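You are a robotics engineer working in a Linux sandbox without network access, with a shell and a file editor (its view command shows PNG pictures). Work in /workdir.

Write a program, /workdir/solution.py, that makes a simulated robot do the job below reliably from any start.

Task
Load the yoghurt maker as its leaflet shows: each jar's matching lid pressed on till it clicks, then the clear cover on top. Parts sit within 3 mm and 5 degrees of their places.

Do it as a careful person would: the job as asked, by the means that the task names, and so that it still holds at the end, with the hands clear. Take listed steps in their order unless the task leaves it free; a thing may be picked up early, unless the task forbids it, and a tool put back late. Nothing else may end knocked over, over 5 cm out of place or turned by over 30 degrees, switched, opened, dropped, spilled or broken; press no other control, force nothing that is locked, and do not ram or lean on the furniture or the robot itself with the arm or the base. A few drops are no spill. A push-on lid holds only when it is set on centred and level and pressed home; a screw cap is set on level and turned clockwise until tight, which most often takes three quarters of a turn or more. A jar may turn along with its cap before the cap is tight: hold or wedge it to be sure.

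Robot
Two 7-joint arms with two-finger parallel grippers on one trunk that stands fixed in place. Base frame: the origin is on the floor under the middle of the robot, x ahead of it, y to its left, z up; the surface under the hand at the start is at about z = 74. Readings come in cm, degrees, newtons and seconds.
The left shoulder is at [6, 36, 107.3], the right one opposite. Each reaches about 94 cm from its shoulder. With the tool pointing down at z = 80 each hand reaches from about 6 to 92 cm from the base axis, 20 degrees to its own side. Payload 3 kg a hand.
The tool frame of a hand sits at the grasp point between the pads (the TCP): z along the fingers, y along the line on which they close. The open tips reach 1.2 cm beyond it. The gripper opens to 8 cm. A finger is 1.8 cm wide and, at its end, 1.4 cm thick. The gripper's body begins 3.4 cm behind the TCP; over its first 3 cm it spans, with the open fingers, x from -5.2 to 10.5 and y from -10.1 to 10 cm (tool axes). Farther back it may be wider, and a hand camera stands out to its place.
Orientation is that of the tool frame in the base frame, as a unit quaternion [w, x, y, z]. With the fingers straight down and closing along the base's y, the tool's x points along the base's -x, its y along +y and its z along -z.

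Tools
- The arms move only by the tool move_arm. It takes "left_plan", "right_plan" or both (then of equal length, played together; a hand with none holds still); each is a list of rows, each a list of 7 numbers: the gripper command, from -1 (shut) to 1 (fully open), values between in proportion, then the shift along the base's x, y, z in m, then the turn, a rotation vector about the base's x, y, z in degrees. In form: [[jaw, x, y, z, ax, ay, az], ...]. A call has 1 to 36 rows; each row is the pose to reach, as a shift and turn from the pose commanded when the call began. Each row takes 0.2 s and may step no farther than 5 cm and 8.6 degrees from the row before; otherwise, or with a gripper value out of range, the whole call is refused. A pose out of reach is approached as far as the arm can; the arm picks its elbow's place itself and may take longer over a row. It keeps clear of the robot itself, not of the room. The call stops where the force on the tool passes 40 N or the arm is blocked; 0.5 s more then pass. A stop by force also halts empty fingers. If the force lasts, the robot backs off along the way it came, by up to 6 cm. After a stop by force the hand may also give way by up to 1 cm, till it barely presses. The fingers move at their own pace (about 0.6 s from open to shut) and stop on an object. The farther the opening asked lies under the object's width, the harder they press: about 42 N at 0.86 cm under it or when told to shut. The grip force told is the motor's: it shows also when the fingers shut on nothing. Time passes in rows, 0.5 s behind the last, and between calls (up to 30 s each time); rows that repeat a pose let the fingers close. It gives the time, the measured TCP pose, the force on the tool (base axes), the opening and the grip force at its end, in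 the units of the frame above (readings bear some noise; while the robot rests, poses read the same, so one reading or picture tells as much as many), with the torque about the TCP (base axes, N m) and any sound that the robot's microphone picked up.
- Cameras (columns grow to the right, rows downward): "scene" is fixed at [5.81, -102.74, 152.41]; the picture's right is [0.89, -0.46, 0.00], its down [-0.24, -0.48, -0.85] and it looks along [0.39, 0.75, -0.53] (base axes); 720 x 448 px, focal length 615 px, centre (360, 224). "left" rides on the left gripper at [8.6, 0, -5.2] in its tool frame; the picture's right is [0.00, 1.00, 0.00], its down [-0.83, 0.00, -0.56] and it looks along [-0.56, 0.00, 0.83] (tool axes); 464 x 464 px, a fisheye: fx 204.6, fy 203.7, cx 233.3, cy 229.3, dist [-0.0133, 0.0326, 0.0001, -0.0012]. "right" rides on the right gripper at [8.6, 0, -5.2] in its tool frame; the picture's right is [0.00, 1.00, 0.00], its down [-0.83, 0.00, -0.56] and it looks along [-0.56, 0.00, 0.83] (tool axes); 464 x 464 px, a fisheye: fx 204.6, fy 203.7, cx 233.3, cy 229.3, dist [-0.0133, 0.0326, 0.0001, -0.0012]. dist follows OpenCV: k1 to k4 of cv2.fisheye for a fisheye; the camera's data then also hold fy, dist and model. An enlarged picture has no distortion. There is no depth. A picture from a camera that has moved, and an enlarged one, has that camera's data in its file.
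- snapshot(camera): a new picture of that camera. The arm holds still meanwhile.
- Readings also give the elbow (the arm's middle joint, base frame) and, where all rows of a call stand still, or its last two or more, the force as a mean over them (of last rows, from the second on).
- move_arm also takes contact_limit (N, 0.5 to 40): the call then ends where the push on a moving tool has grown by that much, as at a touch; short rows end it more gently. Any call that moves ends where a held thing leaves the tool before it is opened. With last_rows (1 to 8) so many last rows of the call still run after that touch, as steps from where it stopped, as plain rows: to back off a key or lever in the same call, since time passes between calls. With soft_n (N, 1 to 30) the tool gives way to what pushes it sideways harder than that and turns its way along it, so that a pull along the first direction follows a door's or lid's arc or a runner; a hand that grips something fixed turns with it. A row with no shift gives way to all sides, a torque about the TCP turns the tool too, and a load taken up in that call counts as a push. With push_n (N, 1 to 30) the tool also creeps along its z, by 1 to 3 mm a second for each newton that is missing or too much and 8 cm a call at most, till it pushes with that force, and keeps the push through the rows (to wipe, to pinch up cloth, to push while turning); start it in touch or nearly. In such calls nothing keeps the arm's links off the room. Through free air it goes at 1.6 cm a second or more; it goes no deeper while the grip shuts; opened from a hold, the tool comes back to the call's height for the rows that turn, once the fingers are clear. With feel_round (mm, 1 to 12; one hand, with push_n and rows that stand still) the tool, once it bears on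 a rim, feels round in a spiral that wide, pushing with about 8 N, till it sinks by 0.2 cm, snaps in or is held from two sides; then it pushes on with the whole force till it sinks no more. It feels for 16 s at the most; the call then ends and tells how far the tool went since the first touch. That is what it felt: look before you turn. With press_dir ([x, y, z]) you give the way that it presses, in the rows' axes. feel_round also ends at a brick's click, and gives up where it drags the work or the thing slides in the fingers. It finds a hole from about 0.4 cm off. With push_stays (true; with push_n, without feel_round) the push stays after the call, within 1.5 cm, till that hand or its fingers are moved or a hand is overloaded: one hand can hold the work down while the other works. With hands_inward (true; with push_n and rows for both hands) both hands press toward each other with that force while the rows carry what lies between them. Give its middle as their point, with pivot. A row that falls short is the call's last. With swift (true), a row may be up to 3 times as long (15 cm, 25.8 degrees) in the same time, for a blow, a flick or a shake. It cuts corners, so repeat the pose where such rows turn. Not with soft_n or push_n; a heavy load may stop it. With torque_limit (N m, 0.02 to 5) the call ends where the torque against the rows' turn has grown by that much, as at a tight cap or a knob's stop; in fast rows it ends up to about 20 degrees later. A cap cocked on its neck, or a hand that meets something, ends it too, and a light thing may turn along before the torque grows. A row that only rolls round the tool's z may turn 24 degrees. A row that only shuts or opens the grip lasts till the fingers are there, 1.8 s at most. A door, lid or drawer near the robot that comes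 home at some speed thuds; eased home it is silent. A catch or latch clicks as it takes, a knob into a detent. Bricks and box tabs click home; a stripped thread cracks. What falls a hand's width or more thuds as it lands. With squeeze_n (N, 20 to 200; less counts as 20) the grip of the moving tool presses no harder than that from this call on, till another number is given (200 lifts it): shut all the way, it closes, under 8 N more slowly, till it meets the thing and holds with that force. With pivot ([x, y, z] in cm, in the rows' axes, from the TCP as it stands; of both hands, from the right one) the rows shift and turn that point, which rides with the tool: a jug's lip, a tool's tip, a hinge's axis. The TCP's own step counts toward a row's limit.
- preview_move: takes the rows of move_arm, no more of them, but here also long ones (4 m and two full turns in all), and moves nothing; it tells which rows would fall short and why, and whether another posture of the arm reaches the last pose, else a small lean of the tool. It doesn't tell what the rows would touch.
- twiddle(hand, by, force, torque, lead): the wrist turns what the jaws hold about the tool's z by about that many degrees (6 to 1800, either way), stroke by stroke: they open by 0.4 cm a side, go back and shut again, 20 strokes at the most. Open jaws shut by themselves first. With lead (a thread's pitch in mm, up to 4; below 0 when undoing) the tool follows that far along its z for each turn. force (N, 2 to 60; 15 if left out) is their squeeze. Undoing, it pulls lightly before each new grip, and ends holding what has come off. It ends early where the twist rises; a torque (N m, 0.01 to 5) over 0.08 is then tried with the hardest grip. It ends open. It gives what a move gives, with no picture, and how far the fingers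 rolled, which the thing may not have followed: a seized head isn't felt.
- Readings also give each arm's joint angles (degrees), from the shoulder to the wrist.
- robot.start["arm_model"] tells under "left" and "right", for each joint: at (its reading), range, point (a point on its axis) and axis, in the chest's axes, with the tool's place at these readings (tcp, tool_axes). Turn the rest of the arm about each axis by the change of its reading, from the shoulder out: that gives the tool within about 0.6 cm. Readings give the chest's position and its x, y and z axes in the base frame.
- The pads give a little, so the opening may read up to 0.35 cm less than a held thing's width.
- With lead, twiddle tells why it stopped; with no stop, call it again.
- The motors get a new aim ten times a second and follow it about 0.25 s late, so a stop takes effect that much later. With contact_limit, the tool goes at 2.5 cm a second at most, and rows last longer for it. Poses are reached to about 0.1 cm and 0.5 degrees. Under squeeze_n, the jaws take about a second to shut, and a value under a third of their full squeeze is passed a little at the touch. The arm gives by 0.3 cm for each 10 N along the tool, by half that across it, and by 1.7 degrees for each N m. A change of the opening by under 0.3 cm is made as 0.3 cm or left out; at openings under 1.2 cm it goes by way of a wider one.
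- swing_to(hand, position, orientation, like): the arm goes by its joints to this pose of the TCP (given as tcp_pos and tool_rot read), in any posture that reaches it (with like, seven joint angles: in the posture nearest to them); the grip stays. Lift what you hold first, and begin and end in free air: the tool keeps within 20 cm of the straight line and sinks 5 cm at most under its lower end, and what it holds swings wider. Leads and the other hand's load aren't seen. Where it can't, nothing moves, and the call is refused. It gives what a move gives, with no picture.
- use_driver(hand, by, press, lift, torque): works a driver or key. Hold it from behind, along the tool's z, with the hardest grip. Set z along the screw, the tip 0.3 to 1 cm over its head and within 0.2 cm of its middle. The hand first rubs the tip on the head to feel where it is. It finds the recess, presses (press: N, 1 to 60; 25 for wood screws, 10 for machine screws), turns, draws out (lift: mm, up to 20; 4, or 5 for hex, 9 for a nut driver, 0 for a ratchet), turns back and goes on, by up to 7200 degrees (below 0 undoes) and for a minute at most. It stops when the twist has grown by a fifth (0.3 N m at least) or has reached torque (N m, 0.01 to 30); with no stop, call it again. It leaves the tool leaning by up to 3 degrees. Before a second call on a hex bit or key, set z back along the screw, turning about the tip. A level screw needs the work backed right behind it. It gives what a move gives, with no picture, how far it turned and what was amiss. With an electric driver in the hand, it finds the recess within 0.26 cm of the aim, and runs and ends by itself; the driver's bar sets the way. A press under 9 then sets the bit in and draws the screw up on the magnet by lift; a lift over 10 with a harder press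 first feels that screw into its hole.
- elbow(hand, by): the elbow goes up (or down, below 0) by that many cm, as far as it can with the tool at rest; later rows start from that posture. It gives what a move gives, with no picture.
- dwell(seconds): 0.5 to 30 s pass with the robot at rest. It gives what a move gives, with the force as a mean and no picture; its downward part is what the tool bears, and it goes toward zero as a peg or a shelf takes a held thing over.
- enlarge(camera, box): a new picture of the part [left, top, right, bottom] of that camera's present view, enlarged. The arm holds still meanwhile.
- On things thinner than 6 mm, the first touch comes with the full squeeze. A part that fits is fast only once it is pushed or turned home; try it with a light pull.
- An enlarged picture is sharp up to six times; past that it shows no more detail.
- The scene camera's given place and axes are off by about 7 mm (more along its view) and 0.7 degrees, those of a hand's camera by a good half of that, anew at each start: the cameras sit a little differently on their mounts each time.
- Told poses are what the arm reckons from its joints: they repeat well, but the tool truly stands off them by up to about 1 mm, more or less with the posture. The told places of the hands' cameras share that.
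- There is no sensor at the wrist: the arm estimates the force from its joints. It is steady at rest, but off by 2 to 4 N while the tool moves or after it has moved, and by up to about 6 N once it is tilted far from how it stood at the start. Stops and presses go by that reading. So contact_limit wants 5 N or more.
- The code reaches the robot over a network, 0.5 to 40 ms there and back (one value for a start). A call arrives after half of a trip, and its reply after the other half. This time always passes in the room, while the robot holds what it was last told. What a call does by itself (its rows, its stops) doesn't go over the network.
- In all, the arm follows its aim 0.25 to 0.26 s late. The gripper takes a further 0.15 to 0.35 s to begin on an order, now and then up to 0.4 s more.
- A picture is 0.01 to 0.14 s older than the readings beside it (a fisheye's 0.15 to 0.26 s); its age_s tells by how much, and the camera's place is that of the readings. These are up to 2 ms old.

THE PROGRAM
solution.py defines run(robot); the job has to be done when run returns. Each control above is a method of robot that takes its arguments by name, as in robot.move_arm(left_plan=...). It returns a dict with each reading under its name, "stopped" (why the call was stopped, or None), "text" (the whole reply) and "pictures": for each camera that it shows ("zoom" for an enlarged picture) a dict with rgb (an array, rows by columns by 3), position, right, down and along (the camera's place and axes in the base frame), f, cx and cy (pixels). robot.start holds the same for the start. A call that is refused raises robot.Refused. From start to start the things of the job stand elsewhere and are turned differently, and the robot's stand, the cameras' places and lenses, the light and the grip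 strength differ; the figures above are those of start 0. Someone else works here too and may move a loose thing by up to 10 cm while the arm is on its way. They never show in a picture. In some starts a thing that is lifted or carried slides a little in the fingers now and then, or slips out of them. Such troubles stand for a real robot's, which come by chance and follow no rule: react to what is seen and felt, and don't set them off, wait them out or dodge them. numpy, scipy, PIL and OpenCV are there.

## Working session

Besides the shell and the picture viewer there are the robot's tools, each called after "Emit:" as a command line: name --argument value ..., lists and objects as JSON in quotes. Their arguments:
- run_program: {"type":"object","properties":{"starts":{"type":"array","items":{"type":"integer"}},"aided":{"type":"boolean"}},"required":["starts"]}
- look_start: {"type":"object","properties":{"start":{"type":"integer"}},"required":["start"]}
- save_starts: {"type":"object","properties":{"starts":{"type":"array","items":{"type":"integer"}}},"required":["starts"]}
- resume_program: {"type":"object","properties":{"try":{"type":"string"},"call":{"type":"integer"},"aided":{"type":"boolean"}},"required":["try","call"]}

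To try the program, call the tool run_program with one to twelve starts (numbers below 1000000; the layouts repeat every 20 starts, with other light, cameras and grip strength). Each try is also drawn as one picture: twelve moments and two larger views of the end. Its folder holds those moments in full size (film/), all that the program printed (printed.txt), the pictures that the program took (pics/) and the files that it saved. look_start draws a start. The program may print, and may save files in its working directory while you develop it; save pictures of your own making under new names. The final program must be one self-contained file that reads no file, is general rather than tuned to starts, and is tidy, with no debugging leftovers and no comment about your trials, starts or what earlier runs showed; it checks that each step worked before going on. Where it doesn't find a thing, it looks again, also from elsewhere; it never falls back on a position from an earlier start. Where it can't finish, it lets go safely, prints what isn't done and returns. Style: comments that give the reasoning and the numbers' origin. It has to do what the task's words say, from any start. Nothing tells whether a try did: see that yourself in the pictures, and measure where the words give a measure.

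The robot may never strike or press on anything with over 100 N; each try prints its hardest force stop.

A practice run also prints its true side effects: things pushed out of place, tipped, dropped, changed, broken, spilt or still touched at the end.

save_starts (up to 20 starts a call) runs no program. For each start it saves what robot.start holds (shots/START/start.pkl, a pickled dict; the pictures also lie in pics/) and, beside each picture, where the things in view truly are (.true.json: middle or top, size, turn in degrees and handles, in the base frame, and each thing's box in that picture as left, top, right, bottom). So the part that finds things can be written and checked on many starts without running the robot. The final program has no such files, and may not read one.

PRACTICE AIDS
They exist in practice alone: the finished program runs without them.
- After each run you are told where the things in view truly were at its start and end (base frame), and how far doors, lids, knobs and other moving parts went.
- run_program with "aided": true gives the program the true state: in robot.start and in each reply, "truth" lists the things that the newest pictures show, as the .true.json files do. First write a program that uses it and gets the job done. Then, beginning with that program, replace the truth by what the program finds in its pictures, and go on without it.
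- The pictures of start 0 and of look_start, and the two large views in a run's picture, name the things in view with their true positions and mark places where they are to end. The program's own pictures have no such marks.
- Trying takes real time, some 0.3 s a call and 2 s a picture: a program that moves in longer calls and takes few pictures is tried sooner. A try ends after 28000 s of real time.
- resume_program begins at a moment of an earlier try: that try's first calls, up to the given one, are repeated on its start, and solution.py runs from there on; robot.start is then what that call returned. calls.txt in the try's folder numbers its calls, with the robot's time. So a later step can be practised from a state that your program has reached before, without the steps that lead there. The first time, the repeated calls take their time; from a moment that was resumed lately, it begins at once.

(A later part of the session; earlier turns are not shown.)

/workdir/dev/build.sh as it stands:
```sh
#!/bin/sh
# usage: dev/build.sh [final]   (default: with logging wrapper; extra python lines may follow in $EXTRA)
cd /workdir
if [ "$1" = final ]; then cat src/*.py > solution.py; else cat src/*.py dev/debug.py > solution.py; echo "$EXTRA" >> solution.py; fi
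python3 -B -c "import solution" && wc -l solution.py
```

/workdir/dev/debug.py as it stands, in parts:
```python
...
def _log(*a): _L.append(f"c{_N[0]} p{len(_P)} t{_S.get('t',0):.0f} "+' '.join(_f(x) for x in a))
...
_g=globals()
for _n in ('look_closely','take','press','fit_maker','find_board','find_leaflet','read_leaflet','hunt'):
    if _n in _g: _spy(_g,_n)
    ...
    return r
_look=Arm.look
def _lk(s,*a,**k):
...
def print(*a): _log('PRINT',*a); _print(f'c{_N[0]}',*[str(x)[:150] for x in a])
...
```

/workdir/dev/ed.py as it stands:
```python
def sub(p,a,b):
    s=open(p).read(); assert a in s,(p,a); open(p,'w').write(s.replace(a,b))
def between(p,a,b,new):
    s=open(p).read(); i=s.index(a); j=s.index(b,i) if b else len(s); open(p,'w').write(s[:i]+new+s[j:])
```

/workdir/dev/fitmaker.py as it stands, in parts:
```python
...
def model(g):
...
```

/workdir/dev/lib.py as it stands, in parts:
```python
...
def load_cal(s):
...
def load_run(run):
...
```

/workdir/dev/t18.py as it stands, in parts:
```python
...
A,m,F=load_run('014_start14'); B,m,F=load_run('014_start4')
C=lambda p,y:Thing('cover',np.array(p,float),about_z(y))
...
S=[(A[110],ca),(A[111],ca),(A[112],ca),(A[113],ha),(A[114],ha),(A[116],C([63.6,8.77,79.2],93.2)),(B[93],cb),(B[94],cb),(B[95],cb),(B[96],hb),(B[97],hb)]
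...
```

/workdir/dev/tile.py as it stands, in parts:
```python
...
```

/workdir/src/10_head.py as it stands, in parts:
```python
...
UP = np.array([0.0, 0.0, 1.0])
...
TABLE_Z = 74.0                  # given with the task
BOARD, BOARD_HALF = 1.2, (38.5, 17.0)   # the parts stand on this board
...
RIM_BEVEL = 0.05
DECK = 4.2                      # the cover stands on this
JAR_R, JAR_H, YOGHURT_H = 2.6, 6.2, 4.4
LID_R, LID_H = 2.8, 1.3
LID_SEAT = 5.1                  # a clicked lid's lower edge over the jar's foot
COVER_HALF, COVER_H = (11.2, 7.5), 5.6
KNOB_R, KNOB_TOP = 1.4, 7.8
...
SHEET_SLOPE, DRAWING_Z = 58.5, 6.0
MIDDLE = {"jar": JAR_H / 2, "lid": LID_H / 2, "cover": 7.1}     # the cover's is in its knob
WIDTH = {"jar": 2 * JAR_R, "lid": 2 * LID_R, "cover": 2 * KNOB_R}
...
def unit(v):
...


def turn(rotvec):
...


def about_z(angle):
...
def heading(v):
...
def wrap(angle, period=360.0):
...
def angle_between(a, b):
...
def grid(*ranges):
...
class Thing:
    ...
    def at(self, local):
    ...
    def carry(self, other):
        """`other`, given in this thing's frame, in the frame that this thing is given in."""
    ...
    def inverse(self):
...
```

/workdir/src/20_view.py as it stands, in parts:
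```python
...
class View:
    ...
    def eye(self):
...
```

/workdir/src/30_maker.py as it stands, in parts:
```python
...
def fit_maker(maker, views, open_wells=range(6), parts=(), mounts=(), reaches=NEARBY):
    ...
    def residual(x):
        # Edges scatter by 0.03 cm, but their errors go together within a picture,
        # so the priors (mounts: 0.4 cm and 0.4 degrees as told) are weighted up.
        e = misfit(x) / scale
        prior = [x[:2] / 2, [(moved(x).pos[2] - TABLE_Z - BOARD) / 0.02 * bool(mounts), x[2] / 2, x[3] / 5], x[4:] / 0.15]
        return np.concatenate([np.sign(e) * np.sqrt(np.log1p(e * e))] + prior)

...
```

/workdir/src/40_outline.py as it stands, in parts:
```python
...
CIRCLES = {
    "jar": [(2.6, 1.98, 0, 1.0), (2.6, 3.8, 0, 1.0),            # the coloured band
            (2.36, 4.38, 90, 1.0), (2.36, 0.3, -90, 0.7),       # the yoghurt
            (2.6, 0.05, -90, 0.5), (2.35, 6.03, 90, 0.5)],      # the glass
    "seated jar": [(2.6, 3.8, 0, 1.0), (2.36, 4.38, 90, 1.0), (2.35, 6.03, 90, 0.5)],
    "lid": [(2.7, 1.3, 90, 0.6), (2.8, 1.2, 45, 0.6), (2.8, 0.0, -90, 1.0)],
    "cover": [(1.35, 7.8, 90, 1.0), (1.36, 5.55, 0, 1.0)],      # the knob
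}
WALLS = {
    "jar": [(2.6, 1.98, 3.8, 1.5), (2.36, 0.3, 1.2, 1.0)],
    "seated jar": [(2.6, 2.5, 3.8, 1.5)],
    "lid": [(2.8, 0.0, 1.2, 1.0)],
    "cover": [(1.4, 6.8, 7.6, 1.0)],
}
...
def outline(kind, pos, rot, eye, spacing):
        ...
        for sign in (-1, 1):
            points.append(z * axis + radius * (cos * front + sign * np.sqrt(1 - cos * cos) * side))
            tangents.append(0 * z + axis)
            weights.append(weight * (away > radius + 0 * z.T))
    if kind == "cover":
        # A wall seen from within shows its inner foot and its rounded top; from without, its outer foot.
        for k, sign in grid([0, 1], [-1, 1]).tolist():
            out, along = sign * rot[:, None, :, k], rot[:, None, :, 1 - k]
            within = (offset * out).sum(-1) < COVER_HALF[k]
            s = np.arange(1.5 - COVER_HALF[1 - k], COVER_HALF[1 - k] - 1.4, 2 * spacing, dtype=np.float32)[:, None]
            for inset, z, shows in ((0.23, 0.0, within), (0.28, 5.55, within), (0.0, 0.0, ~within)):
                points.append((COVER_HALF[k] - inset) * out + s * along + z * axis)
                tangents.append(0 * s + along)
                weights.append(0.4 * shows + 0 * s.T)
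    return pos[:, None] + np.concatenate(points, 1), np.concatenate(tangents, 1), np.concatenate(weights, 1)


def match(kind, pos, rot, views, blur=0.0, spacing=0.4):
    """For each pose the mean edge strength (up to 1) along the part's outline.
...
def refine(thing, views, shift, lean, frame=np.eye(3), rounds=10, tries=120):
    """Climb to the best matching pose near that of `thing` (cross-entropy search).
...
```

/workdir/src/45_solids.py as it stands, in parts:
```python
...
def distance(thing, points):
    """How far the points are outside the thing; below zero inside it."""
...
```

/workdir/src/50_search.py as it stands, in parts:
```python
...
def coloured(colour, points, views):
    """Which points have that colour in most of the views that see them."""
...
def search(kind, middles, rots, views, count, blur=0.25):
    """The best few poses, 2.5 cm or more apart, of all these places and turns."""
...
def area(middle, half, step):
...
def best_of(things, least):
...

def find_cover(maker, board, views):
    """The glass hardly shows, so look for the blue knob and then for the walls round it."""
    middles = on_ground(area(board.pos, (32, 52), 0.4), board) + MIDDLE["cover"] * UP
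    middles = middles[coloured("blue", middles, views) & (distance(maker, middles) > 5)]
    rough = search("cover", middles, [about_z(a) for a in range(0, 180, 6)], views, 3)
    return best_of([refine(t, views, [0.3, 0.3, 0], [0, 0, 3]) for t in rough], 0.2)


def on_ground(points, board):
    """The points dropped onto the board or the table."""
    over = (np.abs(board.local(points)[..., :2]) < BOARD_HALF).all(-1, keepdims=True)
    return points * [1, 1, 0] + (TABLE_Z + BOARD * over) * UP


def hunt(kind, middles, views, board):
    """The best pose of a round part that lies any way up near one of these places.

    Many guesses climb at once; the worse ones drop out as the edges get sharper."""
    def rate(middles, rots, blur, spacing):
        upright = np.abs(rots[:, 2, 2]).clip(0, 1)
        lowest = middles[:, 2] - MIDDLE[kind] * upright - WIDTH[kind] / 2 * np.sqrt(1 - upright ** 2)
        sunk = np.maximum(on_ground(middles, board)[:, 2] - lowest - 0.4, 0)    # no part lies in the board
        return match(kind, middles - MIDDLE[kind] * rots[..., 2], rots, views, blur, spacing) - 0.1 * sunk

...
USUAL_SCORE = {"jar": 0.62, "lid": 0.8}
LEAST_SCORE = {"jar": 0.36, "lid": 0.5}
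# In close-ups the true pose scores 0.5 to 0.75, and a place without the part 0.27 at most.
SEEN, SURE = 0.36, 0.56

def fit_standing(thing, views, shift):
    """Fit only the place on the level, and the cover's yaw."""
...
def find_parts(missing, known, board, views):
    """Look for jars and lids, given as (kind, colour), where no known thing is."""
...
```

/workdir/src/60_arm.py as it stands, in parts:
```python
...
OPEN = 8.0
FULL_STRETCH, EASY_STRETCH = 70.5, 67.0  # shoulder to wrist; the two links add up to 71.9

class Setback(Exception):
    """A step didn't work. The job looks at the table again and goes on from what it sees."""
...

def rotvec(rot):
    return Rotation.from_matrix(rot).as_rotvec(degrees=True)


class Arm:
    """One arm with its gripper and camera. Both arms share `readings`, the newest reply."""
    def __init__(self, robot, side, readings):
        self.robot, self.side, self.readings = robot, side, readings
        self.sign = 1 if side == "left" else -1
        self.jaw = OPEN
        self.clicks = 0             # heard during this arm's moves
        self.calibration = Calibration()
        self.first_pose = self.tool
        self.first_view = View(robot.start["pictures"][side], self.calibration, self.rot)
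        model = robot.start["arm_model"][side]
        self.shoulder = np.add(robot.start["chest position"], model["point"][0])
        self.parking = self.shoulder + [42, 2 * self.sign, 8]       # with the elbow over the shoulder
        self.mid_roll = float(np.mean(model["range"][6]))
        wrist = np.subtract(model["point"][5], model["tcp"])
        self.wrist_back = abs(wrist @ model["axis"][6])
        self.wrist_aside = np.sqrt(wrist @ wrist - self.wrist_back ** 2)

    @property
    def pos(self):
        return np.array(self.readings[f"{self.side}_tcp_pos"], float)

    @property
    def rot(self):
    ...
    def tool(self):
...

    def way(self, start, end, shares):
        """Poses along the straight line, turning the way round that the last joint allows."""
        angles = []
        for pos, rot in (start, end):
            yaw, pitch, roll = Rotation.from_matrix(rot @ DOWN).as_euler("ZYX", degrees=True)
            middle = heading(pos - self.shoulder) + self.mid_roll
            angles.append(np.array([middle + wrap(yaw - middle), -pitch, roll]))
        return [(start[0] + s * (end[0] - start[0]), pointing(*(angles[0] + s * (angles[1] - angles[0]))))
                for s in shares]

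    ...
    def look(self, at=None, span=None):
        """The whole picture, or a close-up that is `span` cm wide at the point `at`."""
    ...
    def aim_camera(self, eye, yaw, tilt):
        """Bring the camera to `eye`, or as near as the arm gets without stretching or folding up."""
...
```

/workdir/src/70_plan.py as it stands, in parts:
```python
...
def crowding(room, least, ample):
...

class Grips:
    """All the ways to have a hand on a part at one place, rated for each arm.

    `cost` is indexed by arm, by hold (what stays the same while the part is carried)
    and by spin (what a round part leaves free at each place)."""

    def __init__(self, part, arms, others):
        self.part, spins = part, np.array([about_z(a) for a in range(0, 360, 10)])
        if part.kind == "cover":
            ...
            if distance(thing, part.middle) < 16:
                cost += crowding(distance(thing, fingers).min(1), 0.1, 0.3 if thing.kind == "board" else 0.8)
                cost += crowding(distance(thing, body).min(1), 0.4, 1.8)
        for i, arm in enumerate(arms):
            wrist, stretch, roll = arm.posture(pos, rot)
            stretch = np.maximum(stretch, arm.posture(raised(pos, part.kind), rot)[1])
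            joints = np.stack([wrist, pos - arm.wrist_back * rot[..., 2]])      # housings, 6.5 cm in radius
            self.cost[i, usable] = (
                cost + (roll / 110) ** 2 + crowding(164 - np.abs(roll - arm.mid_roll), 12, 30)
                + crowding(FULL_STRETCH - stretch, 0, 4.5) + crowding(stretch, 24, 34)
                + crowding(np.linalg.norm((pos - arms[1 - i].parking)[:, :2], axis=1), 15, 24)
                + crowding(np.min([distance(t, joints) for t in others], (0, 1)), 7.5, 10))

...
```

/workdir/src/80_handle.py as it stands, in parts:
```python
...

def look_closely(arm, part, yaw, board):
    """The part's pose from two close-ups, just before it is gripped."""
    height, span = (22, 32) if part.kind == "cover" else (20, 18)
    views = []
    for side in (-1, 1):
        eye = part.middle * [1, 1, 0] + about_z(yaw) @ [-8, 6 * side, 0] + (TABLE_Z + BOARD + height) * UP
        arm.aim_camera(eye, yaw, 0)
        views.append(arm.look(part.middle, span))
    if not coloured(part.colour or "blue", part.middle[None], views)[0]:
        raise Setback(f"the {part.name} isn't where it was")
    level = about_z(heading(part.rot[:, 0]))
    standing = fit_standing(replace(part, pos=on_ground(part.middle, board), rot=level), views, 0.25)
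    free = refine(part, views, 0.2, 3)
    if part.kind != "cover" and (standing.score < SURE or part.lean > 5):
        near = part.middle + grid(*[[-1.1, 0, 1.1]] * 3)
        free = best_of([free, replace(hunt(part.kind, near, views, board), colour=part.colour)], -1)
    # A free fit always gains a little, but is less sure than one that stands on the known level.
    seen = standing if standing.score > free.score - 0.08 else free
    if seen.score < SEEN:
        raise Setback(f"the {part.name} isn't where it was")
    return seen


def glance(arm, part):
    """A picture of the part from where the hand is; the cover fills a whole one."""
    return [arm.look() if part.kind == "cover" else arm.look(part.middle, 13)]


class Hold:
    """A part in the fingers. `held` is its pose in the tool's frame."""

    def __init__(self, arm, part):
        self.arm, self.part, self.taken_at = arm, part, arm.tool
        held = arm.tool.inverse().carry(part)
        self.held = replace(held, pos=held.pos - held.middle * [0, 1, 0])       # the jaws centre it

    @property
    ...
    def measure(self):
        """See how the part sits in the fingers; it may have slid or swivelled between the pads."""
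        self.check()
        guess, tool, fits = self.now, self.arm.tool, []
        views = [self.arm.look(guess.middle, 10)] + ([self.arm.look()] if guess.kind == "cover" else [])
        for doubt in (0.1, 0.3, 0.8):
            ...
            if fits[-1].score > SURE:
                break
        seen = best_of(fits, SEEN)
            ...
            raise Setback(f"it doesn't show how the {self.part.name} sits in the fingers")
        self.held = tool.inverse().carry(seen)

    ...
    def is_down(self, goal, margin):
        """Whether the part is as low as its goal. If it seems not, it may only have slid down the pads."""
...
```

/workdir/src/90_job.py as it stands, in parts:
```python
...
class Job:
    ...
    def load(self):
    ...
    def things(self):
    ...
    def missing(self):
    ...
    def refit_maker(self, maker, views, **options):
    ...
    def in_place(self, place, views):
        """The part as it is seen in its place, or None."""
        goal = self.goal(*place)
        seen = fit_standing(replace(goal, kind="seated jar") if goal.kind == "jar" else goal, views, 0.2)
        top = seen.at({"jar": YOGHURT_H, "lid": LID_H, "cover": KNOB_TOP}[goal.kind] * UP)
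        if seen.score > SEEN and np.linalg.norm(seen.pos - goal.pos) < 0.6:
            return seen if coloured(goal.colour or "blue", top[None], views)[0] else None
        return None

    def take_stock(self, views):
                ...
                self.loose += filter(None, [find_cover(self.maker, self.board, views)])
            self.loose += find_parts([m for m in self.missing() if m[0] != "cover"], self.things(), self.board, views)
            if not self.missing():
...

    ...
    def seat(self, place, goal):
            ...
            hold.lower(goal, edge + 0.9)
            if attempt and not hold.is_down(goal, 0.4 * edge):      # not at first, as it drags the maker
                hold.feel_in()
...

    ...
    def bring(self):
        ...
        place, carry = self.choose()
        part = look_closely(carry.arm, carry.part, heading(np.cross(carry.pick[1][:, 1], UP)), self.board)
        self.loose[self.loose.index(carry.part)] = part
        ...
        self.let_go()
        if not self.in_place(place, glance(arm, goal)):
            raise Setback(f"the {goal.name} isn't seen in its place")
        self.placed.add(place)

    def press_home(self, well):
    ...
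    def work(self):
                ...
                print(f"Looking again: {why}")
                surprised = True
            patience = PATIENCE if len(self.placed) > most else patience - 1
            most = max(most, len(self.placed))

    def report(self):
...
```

View /workdir/dev/a.png

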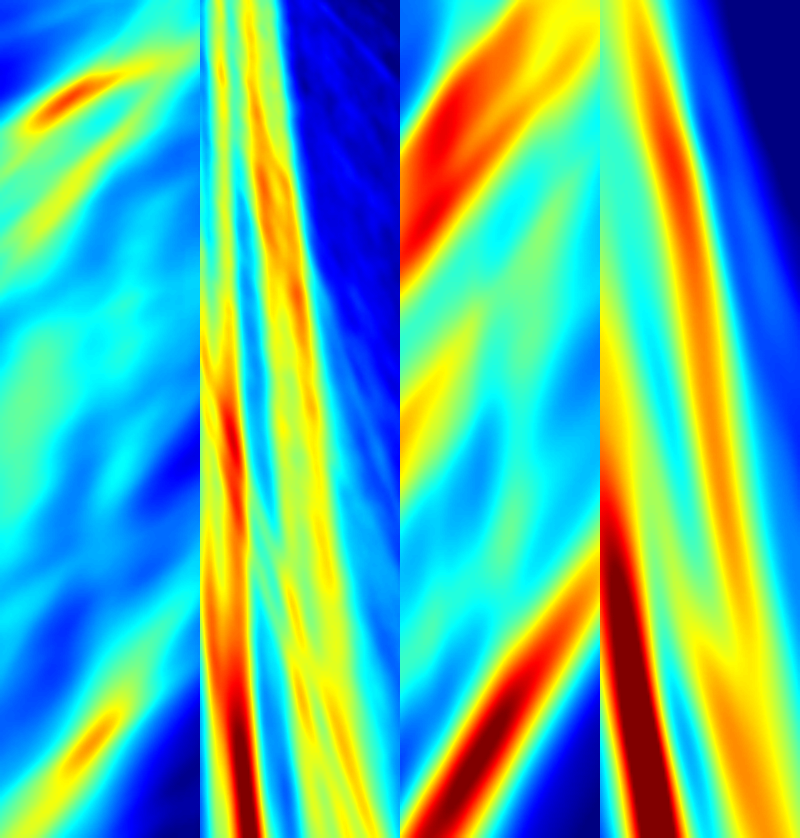

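```bash
cd /workdir && python3 - <<'E'
import sys; sys.path.insert(0,'dev')
from ed import *
p='src/40_outline.py'
between(p,'''            within = (offset * out)''','''                points.append((COVER_HALF[k] - inset)''','''            ahead = COVER_HALF[k] - COVER_ROUND - (offset * out).sum(-1)
            within, dip = ahead > -COVER_ROUND, np.arctan2(height - COVER_H + COVER_ROUND, ahead)[..., None]
            top = COVER_ROUND * (1 - np.sin(dip)), COVER_H - COVER_ROUND * (1 - np.cos(dip))
            s = np.arange(1.5 - COVER_HALF[1 - k], COVER_HALF[1 - k] - 1.4, 2 * spacing, dtype=np.float32)[:, None]
            for inset, z, shows in ((COVER_WALL, 0.0, within), (*top, within), (0.0, 0.0, ~within)):
''')
sub('src/10_head.py',"COVER_HALF, COVER_H = (11.2, 7.5), 5.6","COVER_HALF, COVER_H = (11.2, 7.5), 5.5\nCOVER_WALL, COVER_ROUND = 0.25, 0.6")
sub('src/10_head.py',"DECK = 4.2 ","DECK = 4.0 ")
E
cat > dev/t20.py <<'E'
from t18 import *
import lib
from scipy.optimize import minimize
G=[([A[110],A[111],A[112]],ca,0),([A[113],A[114]],ha,1),([A[116]],S[5][1],0),([B[93],B[94],B[95]],cb,0),([B[96],B[97]],hb,1)]
for s in (2,3,12):
    V,Wd,F,T=load_cal(s); G.append(([v for v in Wd if np.linalg.norm(v.eye-F[3].pos)<40][:5],F[3],0))
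def setp(x):
    lib.COVER_H,lib.COVER_ROUND,lib.COVER_WALL=x[:3]; CIRCLES['cover']=[(x[3],x[4],90,1.),(x[5],x[6],0,1.),(x[7],x[8],0,.5)]; WALLS['cover']=[(x[9],6.8,7.6,1.)]
x=np.array([5.5,.6,.25,1.25,7.8,1.36,5.48,1.35,6.75,1.36])
for it in range(4):
    setp(x)
    G=[(v,refine(t,v,[.08,.08,.08*f],[.5*f,.5*f,.5],rounds=12),f) for v,t,f in G]
    for k in range(len(x)):
        def sc(d):
            y=x.copy(); y[k]+=d; setp(y); return np.mean([match('cover',t.pos[None],t.rot[None],v,spacing=.2)[0] for v,t,f in G])
        ds=np.arange(-.12,.121,.02); x[k]+=ds[np.argmax([sc(d) for d in ds])]
    print(x)
for v,t,f in G: print(t.pos,round(t.lean,1),round(heading(t.rot[:,0]),1),round(t.score,2))
E
python3 -B dev/t20.py
```

```text
[5.48 0.58 0.25 1.29 7.8  1.38 5.48 1.35 6.75 1.44]
[5.46 0.56 0.25 1.31 7.8  1.4  5.48 1.35 6.75 1.44]
[5.46 0.56 0.25 1.31 7.8  1.4  5.48 1.37 6.75 1.44]
[5.46 0.56 0.25 1.31 7.78 1.4  5.46 1.37 6.75 1.44]
[ 65.27 -17.42  75.2 ] 0.0 93.3 0.59
[63.7   8.81 86.73] 0.3 93.4 0.58
[63.58  8.75 79.2 ] 0.0 93.3 0.45
[ 77.29 -13.66  75.2 ] 0.0 98.1 0.56
[73.92 12.48 86.44] 0.6 97.7 0.44
[ 73.36 -19.77  75.2 ] 0.0 101.6 0.41
[ 70.92 -23.52  75.2 ] 0.0 94.5 0.75
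[ 62.09 -28.06  75.2 ] 0.0 77.6 0.69
```

```bash
cd /workdir && python3 -B -c "
import pickle,numpy as np
np.set_printoptions(precision=2,suppress=True,linewidth=170)
s=pickle.load(open('shots/0/start.pkl','rb'))
for h in ('left','right'):
    m=s['arm_model'][h]
    for k in m: print(k,np.array(m[k]).tolist() if k in('at','range') else np.array(m[k]).round(2).tolist())
"; grep -n "preview" runs/014_start3/calls.txt | sed -n 1,40p | tr '\n' ' '; dev/lg 014_start3 160 176; grep -c "reply preview" runs/014*/log.txt
```

```text
at [10.14, 7.87, 4.46, 105.79, -0.69, 66.39, 14.83]
range [[-164.0, 164.0], [-99.0, 99.0], [-164.0, 164.0], [6.0, 174.0], [-164.0, 164.0], [-33.0, 179.0], [-209.0, 119.0]]
point [[6.0, 36.0, 0.0], [6.0, 36.0, 0.0], [10.26, 35.24, 31.3], [18.17, 33.17, 30.18], [55.4, 23.42, 22.34], [55.4, 23.42, 22.34], [63.9, 21.17, 11.64]]
axis [[0.0, 0.0, -1.0], [0.18, 0.98, 0.0], [-0.13, 0.02, -0.99], [0.25, 0.97, -0.01], [-0.89, 0.23, 0.4], [0.26, 0.97, 0.0], [0.0, -0.0, 1.0]]
60:60 120.6 s preview_move 65:65 125.9 s preview_move 82:82 157.1 s preview_move 87:87 162.8 s preview_move 103:103 188.3 s preview_move 108:108 192.5 s preview_move 124:124 217.5 s preview_move 129:129 223.1 s preview_move 146:146 250.9 s preview_move 151:151 255.8 s preview_move 167:167 281.4 s preview_move 172:172 286.9 s preview_move 187:187 311.1 s preview_move 192:192 315.3 s preview_move 268:268 465.6 s preview_move 273:273 471.4 s preview_move 350:350 626.4 s preview_move 355:355 632.3 s preview_move c160 p53 t269 fit_maker <maker [70.6 -0.1 75.22] lean 0.0 yaw 7.1 s0.79>
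c160 p53 t269 aim <white jar [63.61 -4.74 77.42] lean 0.0 yaw 0.0 s0.00>
c161 p53 t270 TRUTH white yoghurt jar [63.60, -4.70, 90.00] 15.00 0
c162 p53 t272 TRUTH white yoghurt jar [63.60, -4.70, 83.40] 15.00 0
c163 p53 t278 reply move_arm stopped in row 26 (left hand): the force on the tool changed by as much as was asked; the []
c163 p53 t278 TRUTH white yoghurt jar [63.70, -4.70, 80.50] 15.00 0
c163 p53 t278 lower None <white jar [63.68 -4.79 77.37] lean 0.2 yaw 0.2 s0.58> [63.73 -4.72 81.66] 5.16
c166 p54 t281 standing <white seated jar [63.69 -4.77 77.42] lean 0.0 yaw 0.0 s0.66>
c167 p54 t281 confirmed <carry left white jar [82.74 18.51 77.87] [10. 4. 0.] -> [59.62 29.85 78.02] [ 0. -15. 0.] c19.6>
c171 p56 t286 standing <white jar [81.54 18.19 74. ] lean 0.0 yaw -16.4 s0.12>
c171 p56 t286 hunt <jar [79.42 17.84 76.28] lean 71.9 yaw 13.3 s0.56>
c171 p56 t286 look_closely <white jar [79.4 17.84 76.32] lean 72.0 yaw -17.7 s0.56>
c172 p56 t286 confirmed <carry left white jar [82.73 18.45 77.54] [10. 8. 0.] -> [59.34 29.85 77.91] [ 0. -10. 0.] c20.0>
c175 p57 t290 standing <white jar [79.42 17.77 76.32] lean 72.0 yaw -17.7 s0.45>
runs/014_start14/log.txt:0
runs/014_start3/log.txt:0
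runs/014_start4/log.txt:0Traceback (most recent call last):
  File "<string>", line 7, in <module>
    for k in m: print(k,np.array(m[k]).tolist() if k in('at','range') else np.array(m[k]).round(2).tolist())
                                                                           ~~~~~~~~~~~~~~~~~~~~^^^
numpy._core._exceptions._UFuncOutputCastingError: Cannot cast ufunc 'multiply' output from dtype('float64') to dtype('bool') with casting rule 'same_kind'
```

```bash
cd /workdir && tail -1 runs/014_start3/log.txt; python3 - <<'E'
import sys; sys.path.insert(0,'dev')
from ed import *
p='src/40_outline.py'
sub(p,'''    "cover": [(1.35, 7.8, 90, 1.0), (1.36, 5.55, 0, 1.0)],      # the knob''','''    "cover": [(1.3, 7.8, 90, 1.0), (1.4, 6.75, 0, 0.4), (1.4, 5.48, 0, 1.0)],       # the knob''')
sub(p,'"cover": [(1.4, 6.8, 7.6, 1.0)],','"cover": [(1.4, 6.8, 7.6, 0.5)],')
E
cat > dev/t21.py <<'E'
from t18 import *
rng=np.random.default_rng(1)
f=lambda t:f'{t.middle} {t.lean:.1f} {heading(t.rot[:,0]):.1f} s{t.score:.2f}'
for vs,t in (([A[114]],ha),([A[113],A[114]],ha),([B[97]],hb),([B[96],B[97]],hb)):
    T=vs[0].T; print('--')
    for sl,sw in ((0,0),(.4,0),(.2,6),(.3,-10)):
        g=T.inverse().carry(t); R=turn([0,sw,0]); g=T.carry(replace(g,pos=R@g.pos-[0,0,sl],rot=R@g.rot))
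        print(sl,sw,[f(refine(g,vs,[d,.12,d],[1.5,15*d,1.5],T.rot,rounds=14)) for d in (.1,.3,.8)])
for v,t in ((A[112],ca),(B[95],cb),(A[116],S[5][1])):
    print([round(fit_standing(replace(t,pos=t.pos+d),[v],.15).score,2) for d in ([0,0,0],[1,0,0],[0,1,0],[0,3,0],[3,0,0],[2,2,0])])
print(f(refine(C([73.8,12.35,79.2],97.8),[B[99]],.2,3)),f(refine(S[5][1],[A[116]],.2,3)))
E
python3 -B dev/t21.py
```

```text
c429 p139 t782 cpu 91.47 elbow 45.89
--
0 0 ['[63.7   8.77 93.83] 0.3 93.5 s0.63', '[63.7   8.77 93.82] 0.3 93.5 s0.63', '[63.7   8.77 93.82] 0.3 93.5 s0.63']
0.4 0 ['[63.66  8.77 93.85] 0.2 93.7 s0.61', '[63.71  8.77 93.82] 0.3 93.5 s0.63', '[63.7   8.77 93.82] 0.3 93.5 s0.63']
0.2 6 ['[63.57  8.7  93.93] 5.1 93.1 s0.42', '[63.7   8.78 93.82] 0.3 93.4 s0.62', '[63.7   8.77 93.82] 0.3 93.5 s0.63']
0.3 -10 ['[63.67  8.76 93.79] 4.5 93.2 s0.48', '[63.66  8.82 93.83] 0.1 93.2 s0.60', '[63.71  8.77 93.82] 0.3 93.5 s0.63']
--
0 0 ['[63.69  8.77 93.84] 0.3 93.6 s0.56', '[63.69  8.77 93.84] 0.2 93.6 s0.56', '[63.69  8.77 93.84] 0.2 93.6 s0.56']
0.4 0 ['[63.65  8.75 93.87] 0.5 93.9 s0.53', '[63.69  8.77 93.84] 0.2 93.6 s0.56', '[63.69  8.77 93.84] 0.2 93.6 s0.56']
0.2 6 ['[63.67  8.74 93.87] 2.2 92.8 s0.49', '[63.69  8.77 93.84] 0.2 93.6 s0.56', '[63.69  8.77 93.84] 0.2 93.6 s0.56']
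0.3 -10 ['[63.51  8.71 93.97] 6.9 93.5 s0.30', '[63.69  8.78 93.84] 0.2 93.6 s0.56', '[63.69  8.77 93.84] 0.2 93.6 s0.56']
--
0 0 ['[73.88 12.45 93.52] 0.4 97.7 s0.49', '[73.89 12.45 93.52] 0.4 97.7 s0.48', '[74.44 12.64 93.18] 6.9 96.4 s0.40']
0.4 0 ['[73.88 12.45 93.53] 0.4 97.8 s0.48', '[73.89 12.45 93.52] 0.4 97.7 s0.49', '[74.58 12.7  93.17] 7.6 97.2 s0.40']
0.2 6 ['[73.81 12.37 93.52] 2.4 95.2 s0.41', '[73.89 12.45 93.52] 0.4 97.7 s0.48', '[74.36 12.63 93.21] 7.0 96.0 s0.40']
0.3 -10 ['[73.77 12.42 93.68] 8.4 98.2 s0.28', '[73.88 12.45 93.52] 0.4 97.7 s0.49', '[74.54 12.7  93.17] 7.4 97.0 s0.39']
--
0 0 ['[73.88 12.46 93.53] 0.4 97.7 s0.41', '[73.88 12.46 93.53] 0.4 97.8 s0.41', '[74.15 12.52 93.31] 7.4 98.6 s0.36']
0.4 0 ['[73.75 12.41 93.59] 0.3 97.6 s0.40', '[73.87 12.46 93.53] 0.4 97.7 s0.41', '[74.13 12.51 93.32] 7.5 98.7 s0.36']
0.2 6 ['[73.75 12.39 93.57] 1.7 95.2 s0.35', '[74.02 12.47 93.37] 7.5 98.1 s0.36', '[74.09 12.51 93.34] 8.1 96.8 s0.33']
0.3 -10 ['[73.67 12.39 93.67] 5.8 96.2 s0.25', '[73.87 12.46 93.53] 0.4 97.7 s0.41', '[74.01 12.47 93.36] 8.1 100.4 s0.36']
[0.63, 0.32, 0.62, 0.31, 0.35, 0.17]
[0.57, 0.25, 0.56, 0.31, 0.28, 0.19]
[0.46, 0.4, 0.22, 0.15, 0.16, 0.09]
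[73.93 12.36 86.66] 3.3 98.0 s0.43 [63.49  8.67 86.28] 1.2 93.3 s0.51
```

```bash
cd /workdir && python3 - <<'E'
import sys; sys.path.insert(0,'dev')
from ed import *
p='src/40_outline.py'
sub(p,'''    "cover": [(1.3, 7.8, 90, 1.0), (1.4, 6.75, 0, 0.4), (1.4, 5.48, 0, 1.0)],       # the knob
}''','''    "knob": [(1.3, 7.8, 90, 1.0), (1.4, 6.75, 0, 0.4), (1.4, 5.48, 0, 1.0)],
}''')
sub(p,'''    "cover": [(1.4, 6.8, 7.6, 0.5)],
}''','''    "knob": [(1.4, 6.8, 7.6, 0.5)],
}
CIRCLES["cover"], WALLS["cover"] = CIRCLES["knob"], WALLS["knob"]''')
sub('src/10_head.py','''MIDDLE = {"jar": JAR_H / 2, "lid": LID_H / 2, "cover": 7.1}     # the cover's is in its knob''','''MIDDLE = {"jar": JAR_H / 2, "lid": LID_H / 2, "cover": 7.1, "knob": 7.1}    # the cover's is in its knob''')

p='src/50_search.py'
between(p,"def find_cover(","def on_ground",'''def find_cover(maker, board, views):
    """The glass hardly shows, so look for the blue knob and then for the walls round it:
    first level on the board, then higher up and leaning, as after a fall."""
    ground = on_ground(board.at(area(0 * UP, np.add(BOARD_HALF, 14), 0.5)), board)
    for heights, lean in (([0.0], 0), (np.arange(-0.8, 10, 0.8), 12)):
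        middles = np.vstack([ground + (MIDDLE["cover"] + z) * UP for z in heights])
        middles = middles[coloured("blue", middles, views) & (distance(maker, middles) > 4)]
        rots = [turn([x, y, 0]) @ about_z(a) for x, y in np.unique(lean * grid([-1, 0, 1], [-1, 0, 1]), axis=0)
                for a in range(0, 180, 5)]
        knobs = [refine(t, views, [0.3, 0.3, lean / 40], 0, rounds=6, tries=64).middle
                 for t in search("knob", middles, [np.eye(3)], views, 4)]
        cover = best_of([refine(t, views, [0.2, 0.2, lean / 60], [lean / 2, lean / 2, 3], rounds=14)
                         for t in search("cover", np.array(knobs), rots, views, 2)], LEAST_SCORE["cover"])
        if cover:
            return cover
    return None


''')
between(p,"        upright = np.abs(rots","        return match(kind, middles -",'''        axis, rise = rots[..., 2], rots[:, 2, 2:]
        lowest = middles - MIDDLE[kind] * np.sign(rise) * axis - WIDTH[kind] / 2 * unit(UP - rise * axis)
        sunk = np.maximum((on_ground(lowest, board) - lowest)[:, 2] - 0.4, 0)   # no part lies in the board
''')
sub(p,"match(kind, middles - MIDDLE[kind] * rots[..., 2], rots, views, blur, spacing) - 0.1","match(kind, middles - MIDDLE[kind] * axis, rots, views, blur, spacing) - 0.1")
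sub(p,'LEAST_SCORE = {"jar": 0.36, "lid": 0.5}','LEAST_SCORE = {"jar": 0.36, "lid": 0.5, "cover": 0.33}')
sub(p,"SEEN, SURE = 0.36, 0.56","SEEN, SURE = 0.33, 0.56")

p='src/30_maker.py'
sub(p,"x[2] / 2, x[3] / 5], x[4:] / 0.15]","x[2] / 2,\n                             x[3] / (0.5 * reaches[0])], x[4:] / 0.15]")

p='src/60_arm.py'
sub(p,"""        self.wrist_aside = np.sqrt(wrist @ wrist - self.wrist_back ** 2)
""","""        self.wrist_aside = np.sqrt(wrist @ wrist - self.wrist_back ** 2)
        links = np.diff(np.array(model["point"])[[1, 3, 4]], axis=0)
        self.links = np.linalg.norm(links, axis=1)                  # upper arm and forearm
        self.crank = angle_between(-links[1], model["axis"][4])     # of the forearm at the elbow
        self.mishaps = []           # tool poses at which something went wrong
""")
sub(p,"    def way(self",'''    def bend(self, wrist, rot):
        """The sixth joint's angle with the elbow straight up: how far the hand hangs from the forearm."""
        reach, (upper, fore) = wrist - self.shoulder, self.links
        far, z = np.linalg.norm(reach, axis=-1), rot[..., 2]
        forearm = np.arcsin(-reach[..., 2] / far) + np.arccos(
            np.clip((far ** 2 + fore ** 2 - upper ** 2) / (2 * far * fore), -1, 1))
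        return np.degrees(np.arctan2(-z[..., 2], (z * unit(reach * [1, 1, 0])).sum(-1)) - forearm) - self.crank

    def way(self''')
sub(p,"FULL_STRETCH, EASY","LEAST_BEND, MOST_ROLL = -33.0, 164.0    # the ends of the last two joints, as the arm's model gives them\nFULL_STRETCH, EASY")

p='src/70_plan.py'
sub(p,"crowding(164 - np.abs(roll - arm.mid_roll), 12, 30)\n","crowding(MOST_ROLL - np.abs(roll - arm.mid_roll), 12, 30)\n                + crowding(arm.bend(wrist, rot) - LEAST_BEND, 10, 40)\n                + sum(5 * likeness(mishap, pos, rot) for mishap in arm.mishaps)\n")
sub(p,"class Grips:",'''def likeness(tool, pos, rot):
    """1 for poses straight over or under the tool's, fading within 5 cm and 30 degrees."""
    aside = np.linalg.norm((pos - tool.pos)[:, :2], axis=1)
    return np.exp(-(aside / 5) ** 2 - (np.linalg.norm(rotvec(rot @ tool.rot.T), axis=1) / 30) ** 2)


class Grips:''')

p='src/80_handle.py'
between(p,"def look_closely(","    if not coloured(",'''def glance(arm, part, span=13):
    """A picture of the part from where the hand is; the cover fills a whole one."""
    return [arm.look() if part.kind == "cover" else arm.look(part.middle, span)]


def views_of(arm, part, yaw):
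    """Two pictures of the part, from 12 cm apart and 20 cm up; 25 cm to take in the cover."""
    height, views = TABLE_Z + BOARD + (25 if part.kind == "cover" else 20), []
    for side in (-1, 1):
        arm.aim_camera(part.middle * [1, 1, 0] + about_z(yaw) @ [-8, 6 * side, height], yaw, 0)
        views += glance(arm, part, 18)
    return views


def look_closely(arm, part, yaw, board):
    """The part's pose, just before it is gripped."""
    views = views_of(arm, part, yaw)
''')
between(p,"def glance(arm, part):","class Hold","")
between(p,"        guess, tool, fits = self.now","        self.held = tool.inverse().carry(seen)",'''        guess, tool, seen = self.now, self.arm.tool, None
        views = glance(self.arm, guess, 10)
        for doubt in (0.1, 0.3, 0.8):       # a large slide is believed only if it fits clearly better
            fit = refine(guess, views, [doubt, 0.12, doubt], [1.5, 15 * doubt, 1.5], tool.rot, rounds=14)
            if fit.score > (seen.score + 0.03 if seen else SEEN):
                seen = fit
            if fit.score > SURE and doubt > 0.1:
                break
        if seen is None:
            raise Setback(f"it doesn't show how the {self.part.name} sits in the fingers")
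''')

p='src/90_job.py'
sub(p,"""            self.loose += find_parts([m for m in self.missing() if m[0] != "cover"], self.things(), self.board, views)""",
"""            known = [t for t in self.things() if t is not self.board]
            self.loose += find_parts([m for m in self.missing() if m[0] != "cover"], known, self.board, views)""")
sub(p,"""        part = look_closely(carry.arm, carry.part, heading(np.cross(carry.pick[1][:, 1], UP)), self.board)""",
"""        part = look_closely(carry.arm, carry.part, yaw_of(carry.pick[1]), self.board)""")
sub(p,"""        if not self.in_place(place, glance(arm, goal)):
            raise Setback(f"the {goal.name} isn't seen in its place")
        self.placed.add(place)
""",'''        if goal.kind == "cover":
            self.check_cover(arm)
        elif self.in_place(place, glance(arm, goal)):
            self.placed.add(place)
        else:
            raise Setback(f"the {goal.name} isn't seen in its place")

    def check_cover(self, arm):
        """Measure the cover against the maker. If one side rides on the rim, the knob stands
        0.35 cm too high; then the cover is loose again, to be set on anew."""
        views = views_of(arm, self.goal("cover", 0), yaw_of(arm.rot))
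        self.maker = best_of([self.refit_maker(self.maker, views)], 0.25) or self.maker
        goal = self.goal("cover", 0)
        seen = refine(goal, views, 0.2, 2, rounds=14)
        if seen.score < SEEN:
            raise Setback("the cover isn't seen in its place")
        off = seen.middle - goal.middle
        if off[2] < 0.18 and np.linalg.norm(off) < 0.35 and seen.lean < 2:
            self.placed.add(("cover", 0))
        else:
            self.loose.append(seen)
''')
sub(p,"hold.is_down(goal, 0.4 * edge)","hold.is_down(goal, 0.3 * edge)")
sub(p,"""        top = seen.at({"jar": YOGHURT_H, "lid": LID_H, "cover": KNOB_TOP}[goal.kind] * UP)
        if seen.score > SEEN and np.linalg.norm(seen.pos - goal.pos) < 0.6:
            return seen if coloured(goal.colour or "blue", top[None], views)[0] else None
        return None
""","""        top = seen.at([(YOGHURT_H if goal.kind == "jar" else LID_H) * UP])
        near = np.linalg.norm(seen.pos - goal.pos) < 0.6
        return seen if seen.score > SEEN and near and coloured(goal.colour, top, views)[0] else None
""")
sub(p,'"""The part as it is seen in its place, or None."""','"""The jar or lid as it is seen in its place, or None."""')
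sub(p,"""                surprised = True
""","""                surprised = True
                for arm in self.arms:       # so that the next attempt takes another grip
                    arm.mishaps.append(arm.tool)
""")
sub('src/60_arm.py',"def rotvec(rot):","def yaw_of(rot):\n    return heading(np.cross(rot[:, 1], UP))\n\n\ndef rotvec(rot):")
p='dev/debug.py'
sub(p,"'read_leaflet','hunt')","'read_leaflet','hunt','find_cover')")
sub(p,"_look=Arm.look","_rf=refine\ndef refine(t,views,*a,**k):\n    r=_rf(t,views,*a,**k)\n    if t.kind=='cover' and len(views)<=2: _log('  refine',r,r.middle)\n    return r\n_look=Arm.look")
E
cat dev/t11.py; cat > dev/t22.py <<'E'
from lib import *
for s in (2,3,7,10,12,18,27):
    V,W,F,T=load_cal(s); t0=time.time(); c=find_cover(F[0],F[1],W); t=[x for x in T if 'cover' in x['name']][0]
    print(s,len(W),c and (c.pos,heading(c.rot[:,0])-180,c.lean,c.score),t['centre'],t['yaw'],time.time()-t0)
for r in ('014_start14','014_start3','014_start4'):
    V,m,F=load_run(r); c=find_cover(F[0],F[1],V[:10]); print(c.pos,c.score)
LEAST_SCORE['cover']=.9; t0=time.time(); find_cover(F[0],F[1],V[:10]); print(time.time()-t0)
E
python3 -B dev/t22.py; python3 -B dev/t11.py "[2,3,7,12,18]" | cut -c1-170 | grep -v "lid\|cover" | tail -60
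```

```text
from lib import *
class Rb: start=pickle.load(open('shots/0/start.pkl','rb'))
R=dict(Rb.start); arms=[Arm(Rb,h,R) for h in HANDS]; O=pickle.load(open('dev/odd.pkl','rb')); C=pickle.load(open('dev/cal2.pkl','rb'))
print(arms[0].wrist_back,arms[0].wrist_aside,arms[0].posture(arms[0].pos,arms[0].rot),arms[1].posture(arms[1].pos,arms[1].rot))
def eul(r): y,p,_=Rotation.from_matrix(r@DOWN).as_euler('ZYX',degrees=True); return f'{y:.0f}/{-p:.0f}'
for s in eval(sys.argv[1]):
    T=truth(s); g=lambda n:[t for t in T if t['name']==n]
    mk=Thing('maker',np.array([*g('yoghurt maker')[0]['centre'][:2],75.2]),about_z(g('yoghurt maker')[0]['yaw']))
    c=g('clear cover')[0]; cv=Thing('cover',np.array([*c['centre'][:2],75.2]),about_z(c['yaw']))
    b=Thing('board',cv.at([-26,-7.3,-1.2]),cv.rot); lf=Thing(*C[s][1][2]) if s in C else Thing('leaflet',b.at([10,29,6]),b.rot@turn([58,0,0]))
    parts=[cv]
    for t in T:
        if 'jar' in t['name']:
            k=t['name'][-3:]; p=Thing(k,np.array([*t['centre'][:2],75.2]),np.eye(3),t['name'].split()[0])
            if t['tilt']>5:
                if k=='jar': p=Thing('jar',*O[s])
                else: r=b.rot@turn([0,t['tilt'],0]); p=replace(p,rot=r,pos=t['centre']-.65*r[:,2])
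            parts.append(p)
    want=['white','white','pink','pink','green','green']; o=[]; t0=time.time(); done=set()
    for kind in('jar','lid','cover'):
        goals=[Thing(kind,well_floor(mk,w)+UP*(LID_SEAT+.1)*(kind=='lid'),np.eye(3),want[w]) for w in range(6)] if kind!='cover' else [Thing(kind,mk.at([0,0,DECK]),mk.rot)]
        goals.sort(key=lambda g:-g.pos[0])
        while goals:
            opts=sorted([(p.lean>40,i,p) for i,g_ in enumerate(goals) for p in parts if p.name==g_.name and p not in done],key=lambda x:x[:2])
            _,i,p=opts[0]; oth=[mk,b,lf]+[q for q in parts if q is not p]
            cs=plan_carries(p,goals[i],[],arms,oth)
            if kind=='cover': cs=sorted(cs+plan_carries(p,replace(goals[i],rot=about_z(180)@mk.rot),[],arms,oth),key=lambda c:c.cost)
            elif not cs or cs[0].cost>16: cs=plan_carries(p,goals[i],free_stops(p,b,oth),arms,oth)
            if not cs: o.append(p.name+' NONE'); goals.pop(i); continue
            c=cs[0]; parts.remove(p); parts.append(c.goal)
            if c.cost>8 or kind=='cover': o.append(f"{p.name[0]}{kind[0].upper()}:{c.arm.side[0]} {eul(c.pick[1])}>{eul(c.put[1])} c{c.cost:.0f}"+('' if c.goal is goals[i] else f' STOP{c.goal.lean:.0f}'))
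            if c.goal is goals[i]: done.add(goals.pop(i))
    print(s,f'{time.time()-t0:.0f}s',' | '.join(o))
2 8 (array([ 73.33, -19.64,  75.2 ]), -78.1048007697347, 0.0, 0.6043119953196967) [73.4, -19.8, 79.1] -78.0 1.9491662979125977
3 8 (array([ 70.9 , -23.51,  75.2 ]), -85.45502709954202, 0.0, 0.6472085703011448) [71.0, -23.5, 79.1] -85.0 1.8589110374450684
7 8 (array([ 69.8 , -30.17,  75.2 ]), -94.9229630961284, 0.0, 0.6323151103652095) [69.9, -30.2, 79.1] -95.0 1.9447965621948242
10 8 (array([ 67.87, -26.32,  75.2 ]), -90.58064512132526, 0.0, 0.6511237572845556) [68.0, -26.3, 79.1] -90.0 1.9370958805084229
12 8 (array([ 62.07, -28.04,  75.2 ]), -102.38454229043082, 0.0, 0.6684691563447913) [62.2, -28.0, 79.1] -102.0 1.8395023345947266
18 8 (array([ 58.84, -15.1 ,  75.2 ]), -82.60174633607525, 0.0, 0.6377542659261669) [58.9, -15.1, 79.1] -83.0 1.9064133167266846
27 8 (array([ 69.84, -30.14,  75.2 ]), -94.63543023768705, 0.0, 0.6290696874090131) [69.9, -30.2, 79.1] -95.0 1.0965416431427002
[ 65.05 -17.46  75.2 ] 0.5494324907576502
[ 70.98 -23.54  75.2 ] 0.5833638593362476
[ 77.29 -13.61  75.2 ] 0.5608781125033024
6.806260585784912
Still running in the background as job /tmp/bash_jobs.1000/fe6983409d21 (pid 2441).
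```

```bash
cd /workdir && kill -- -$(cat /tmp/bash_jobs.1000/fe6983409d21/pid); sed -i 's/        while goals:/        while goals and len(o)<7:/' dev/t11.py; timeout 400 python3 -B dev/t11.py "[2,3,7,12,18]" | cut -c1-250
```

```text
20.697174999999998 8.799400378399374 (array([ 55.36,  23.35, 129.65]), np.float64(55.65287558366168), np.float64(14.347820058688228)) (array([ 42.59, -26.29, 131.78]), np.float64(45.10396143054512), np.float64(-14.884765182661056))
2 1s green lid NONE | green lid NONE | cC:l -18/35>-18/35 c6
3 2s wJ:l 10/9>0/-10 c22 STOP90 | green lid NONE | green lid NONE | cC:l -25/40>-113/40 c7 STOP0 | cC:l -33/-0>-33/-0 c0 STOP0 | cC:l -33/-0>-33/-0 c0 STOP0 | cC:l -33/-0>-33/-0 c0 STOP0
7 2s wJ:l -1/29>45/30 c24 STOP90 | green lid NONE | green lid NONE | cover NONE
12 2s wJ:l -6/24>45/25 c21 STOP90 | green lid NONE | green lid NONE | cC:l -42/30>-42/30 c5
18 1s gJ:l 2/-1>0/-0 c19 STOP90 | cC:l -33/-0>-40/-0 c0
```

```bash
cd /workdir && python3 - <<'E'
import sys; sys.path.insert(0,'dev')
from ed import *
sub('src/60_arm.py','self.crank = angle_between(-links[1], model["axis"][4])     # of the forearm at the elbow','self.crank = abs(wrap(angle_between(links[1], model["axis"][4]), 180))      # the elbow is offset')
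sub('dev/t11.py',"c=cs[0]; parts","c=cs[0]\n            if kind=='cover': c.goal=goals[i]\n            parts")
E
timeout 500 python3 -B dev/t11.py "range(20)" | cut -c1-250;  EXTRA="PATIENCE=7" dev/build.sh
```

```text
20.697174999999998 8.799400378399374 (array([ 55.36,  23.35, 129.65]), np.float64(55.65287558366168), np.float64(14.347820058688228)) (array([ 42.59, -26.29, 131.78]), np.float64(45.10396143054512), np.float64(-14.884765182661056))
0 1s cC:r 8/-0>8/-0 c0
1 1s cC:r 29/10>29/10 c0
2 1s cC:r 22/-0>22/-0 c0
3 1s wJ:l 10/9>0/-10 c22 STOP90 | cC:r -25/-0>67/-0 c0
4 1s cC:r 28/25>28/25 c2
5 1s cC:r 14/-0>14/-0 c0
6 1s cC:r 34/25>34/25 c2
7 1s wJ:l -1/29>45/30 c24 STOP90 | cC:r 15/-0>15/-0 c0
8 1s cC:l -30/25>-27/25 c2
9 1s cC:r 16/-0>16/-0 c0
10 1s cC:r 20/-0>20/-0 c0
11 1s gJ:l -10/25>-60/25 c9 | cC:r 17/5>17/5 c0
12 1s wJ:l -6/24>45/25 c21 STOP90 | cC:r 18/-0>18/-0 c0
13 1s cC:r 32/-0>32/-0 c0
14 1s cC:r 24/-0>24/-0 c0
15 1s cC:r -34/10>51/10 c0
16 1s cC:r 30/-0>30/-0 c0
17 1s cC:l -28/20>-28/20 c1
18 1s gJ:l 2/-1>0/-0 c19 STOP90 | cC:l -33/-0>-40/-0 c0
19 1s cC:r 27/-0>27/-0 c0
1599 solution.py
```

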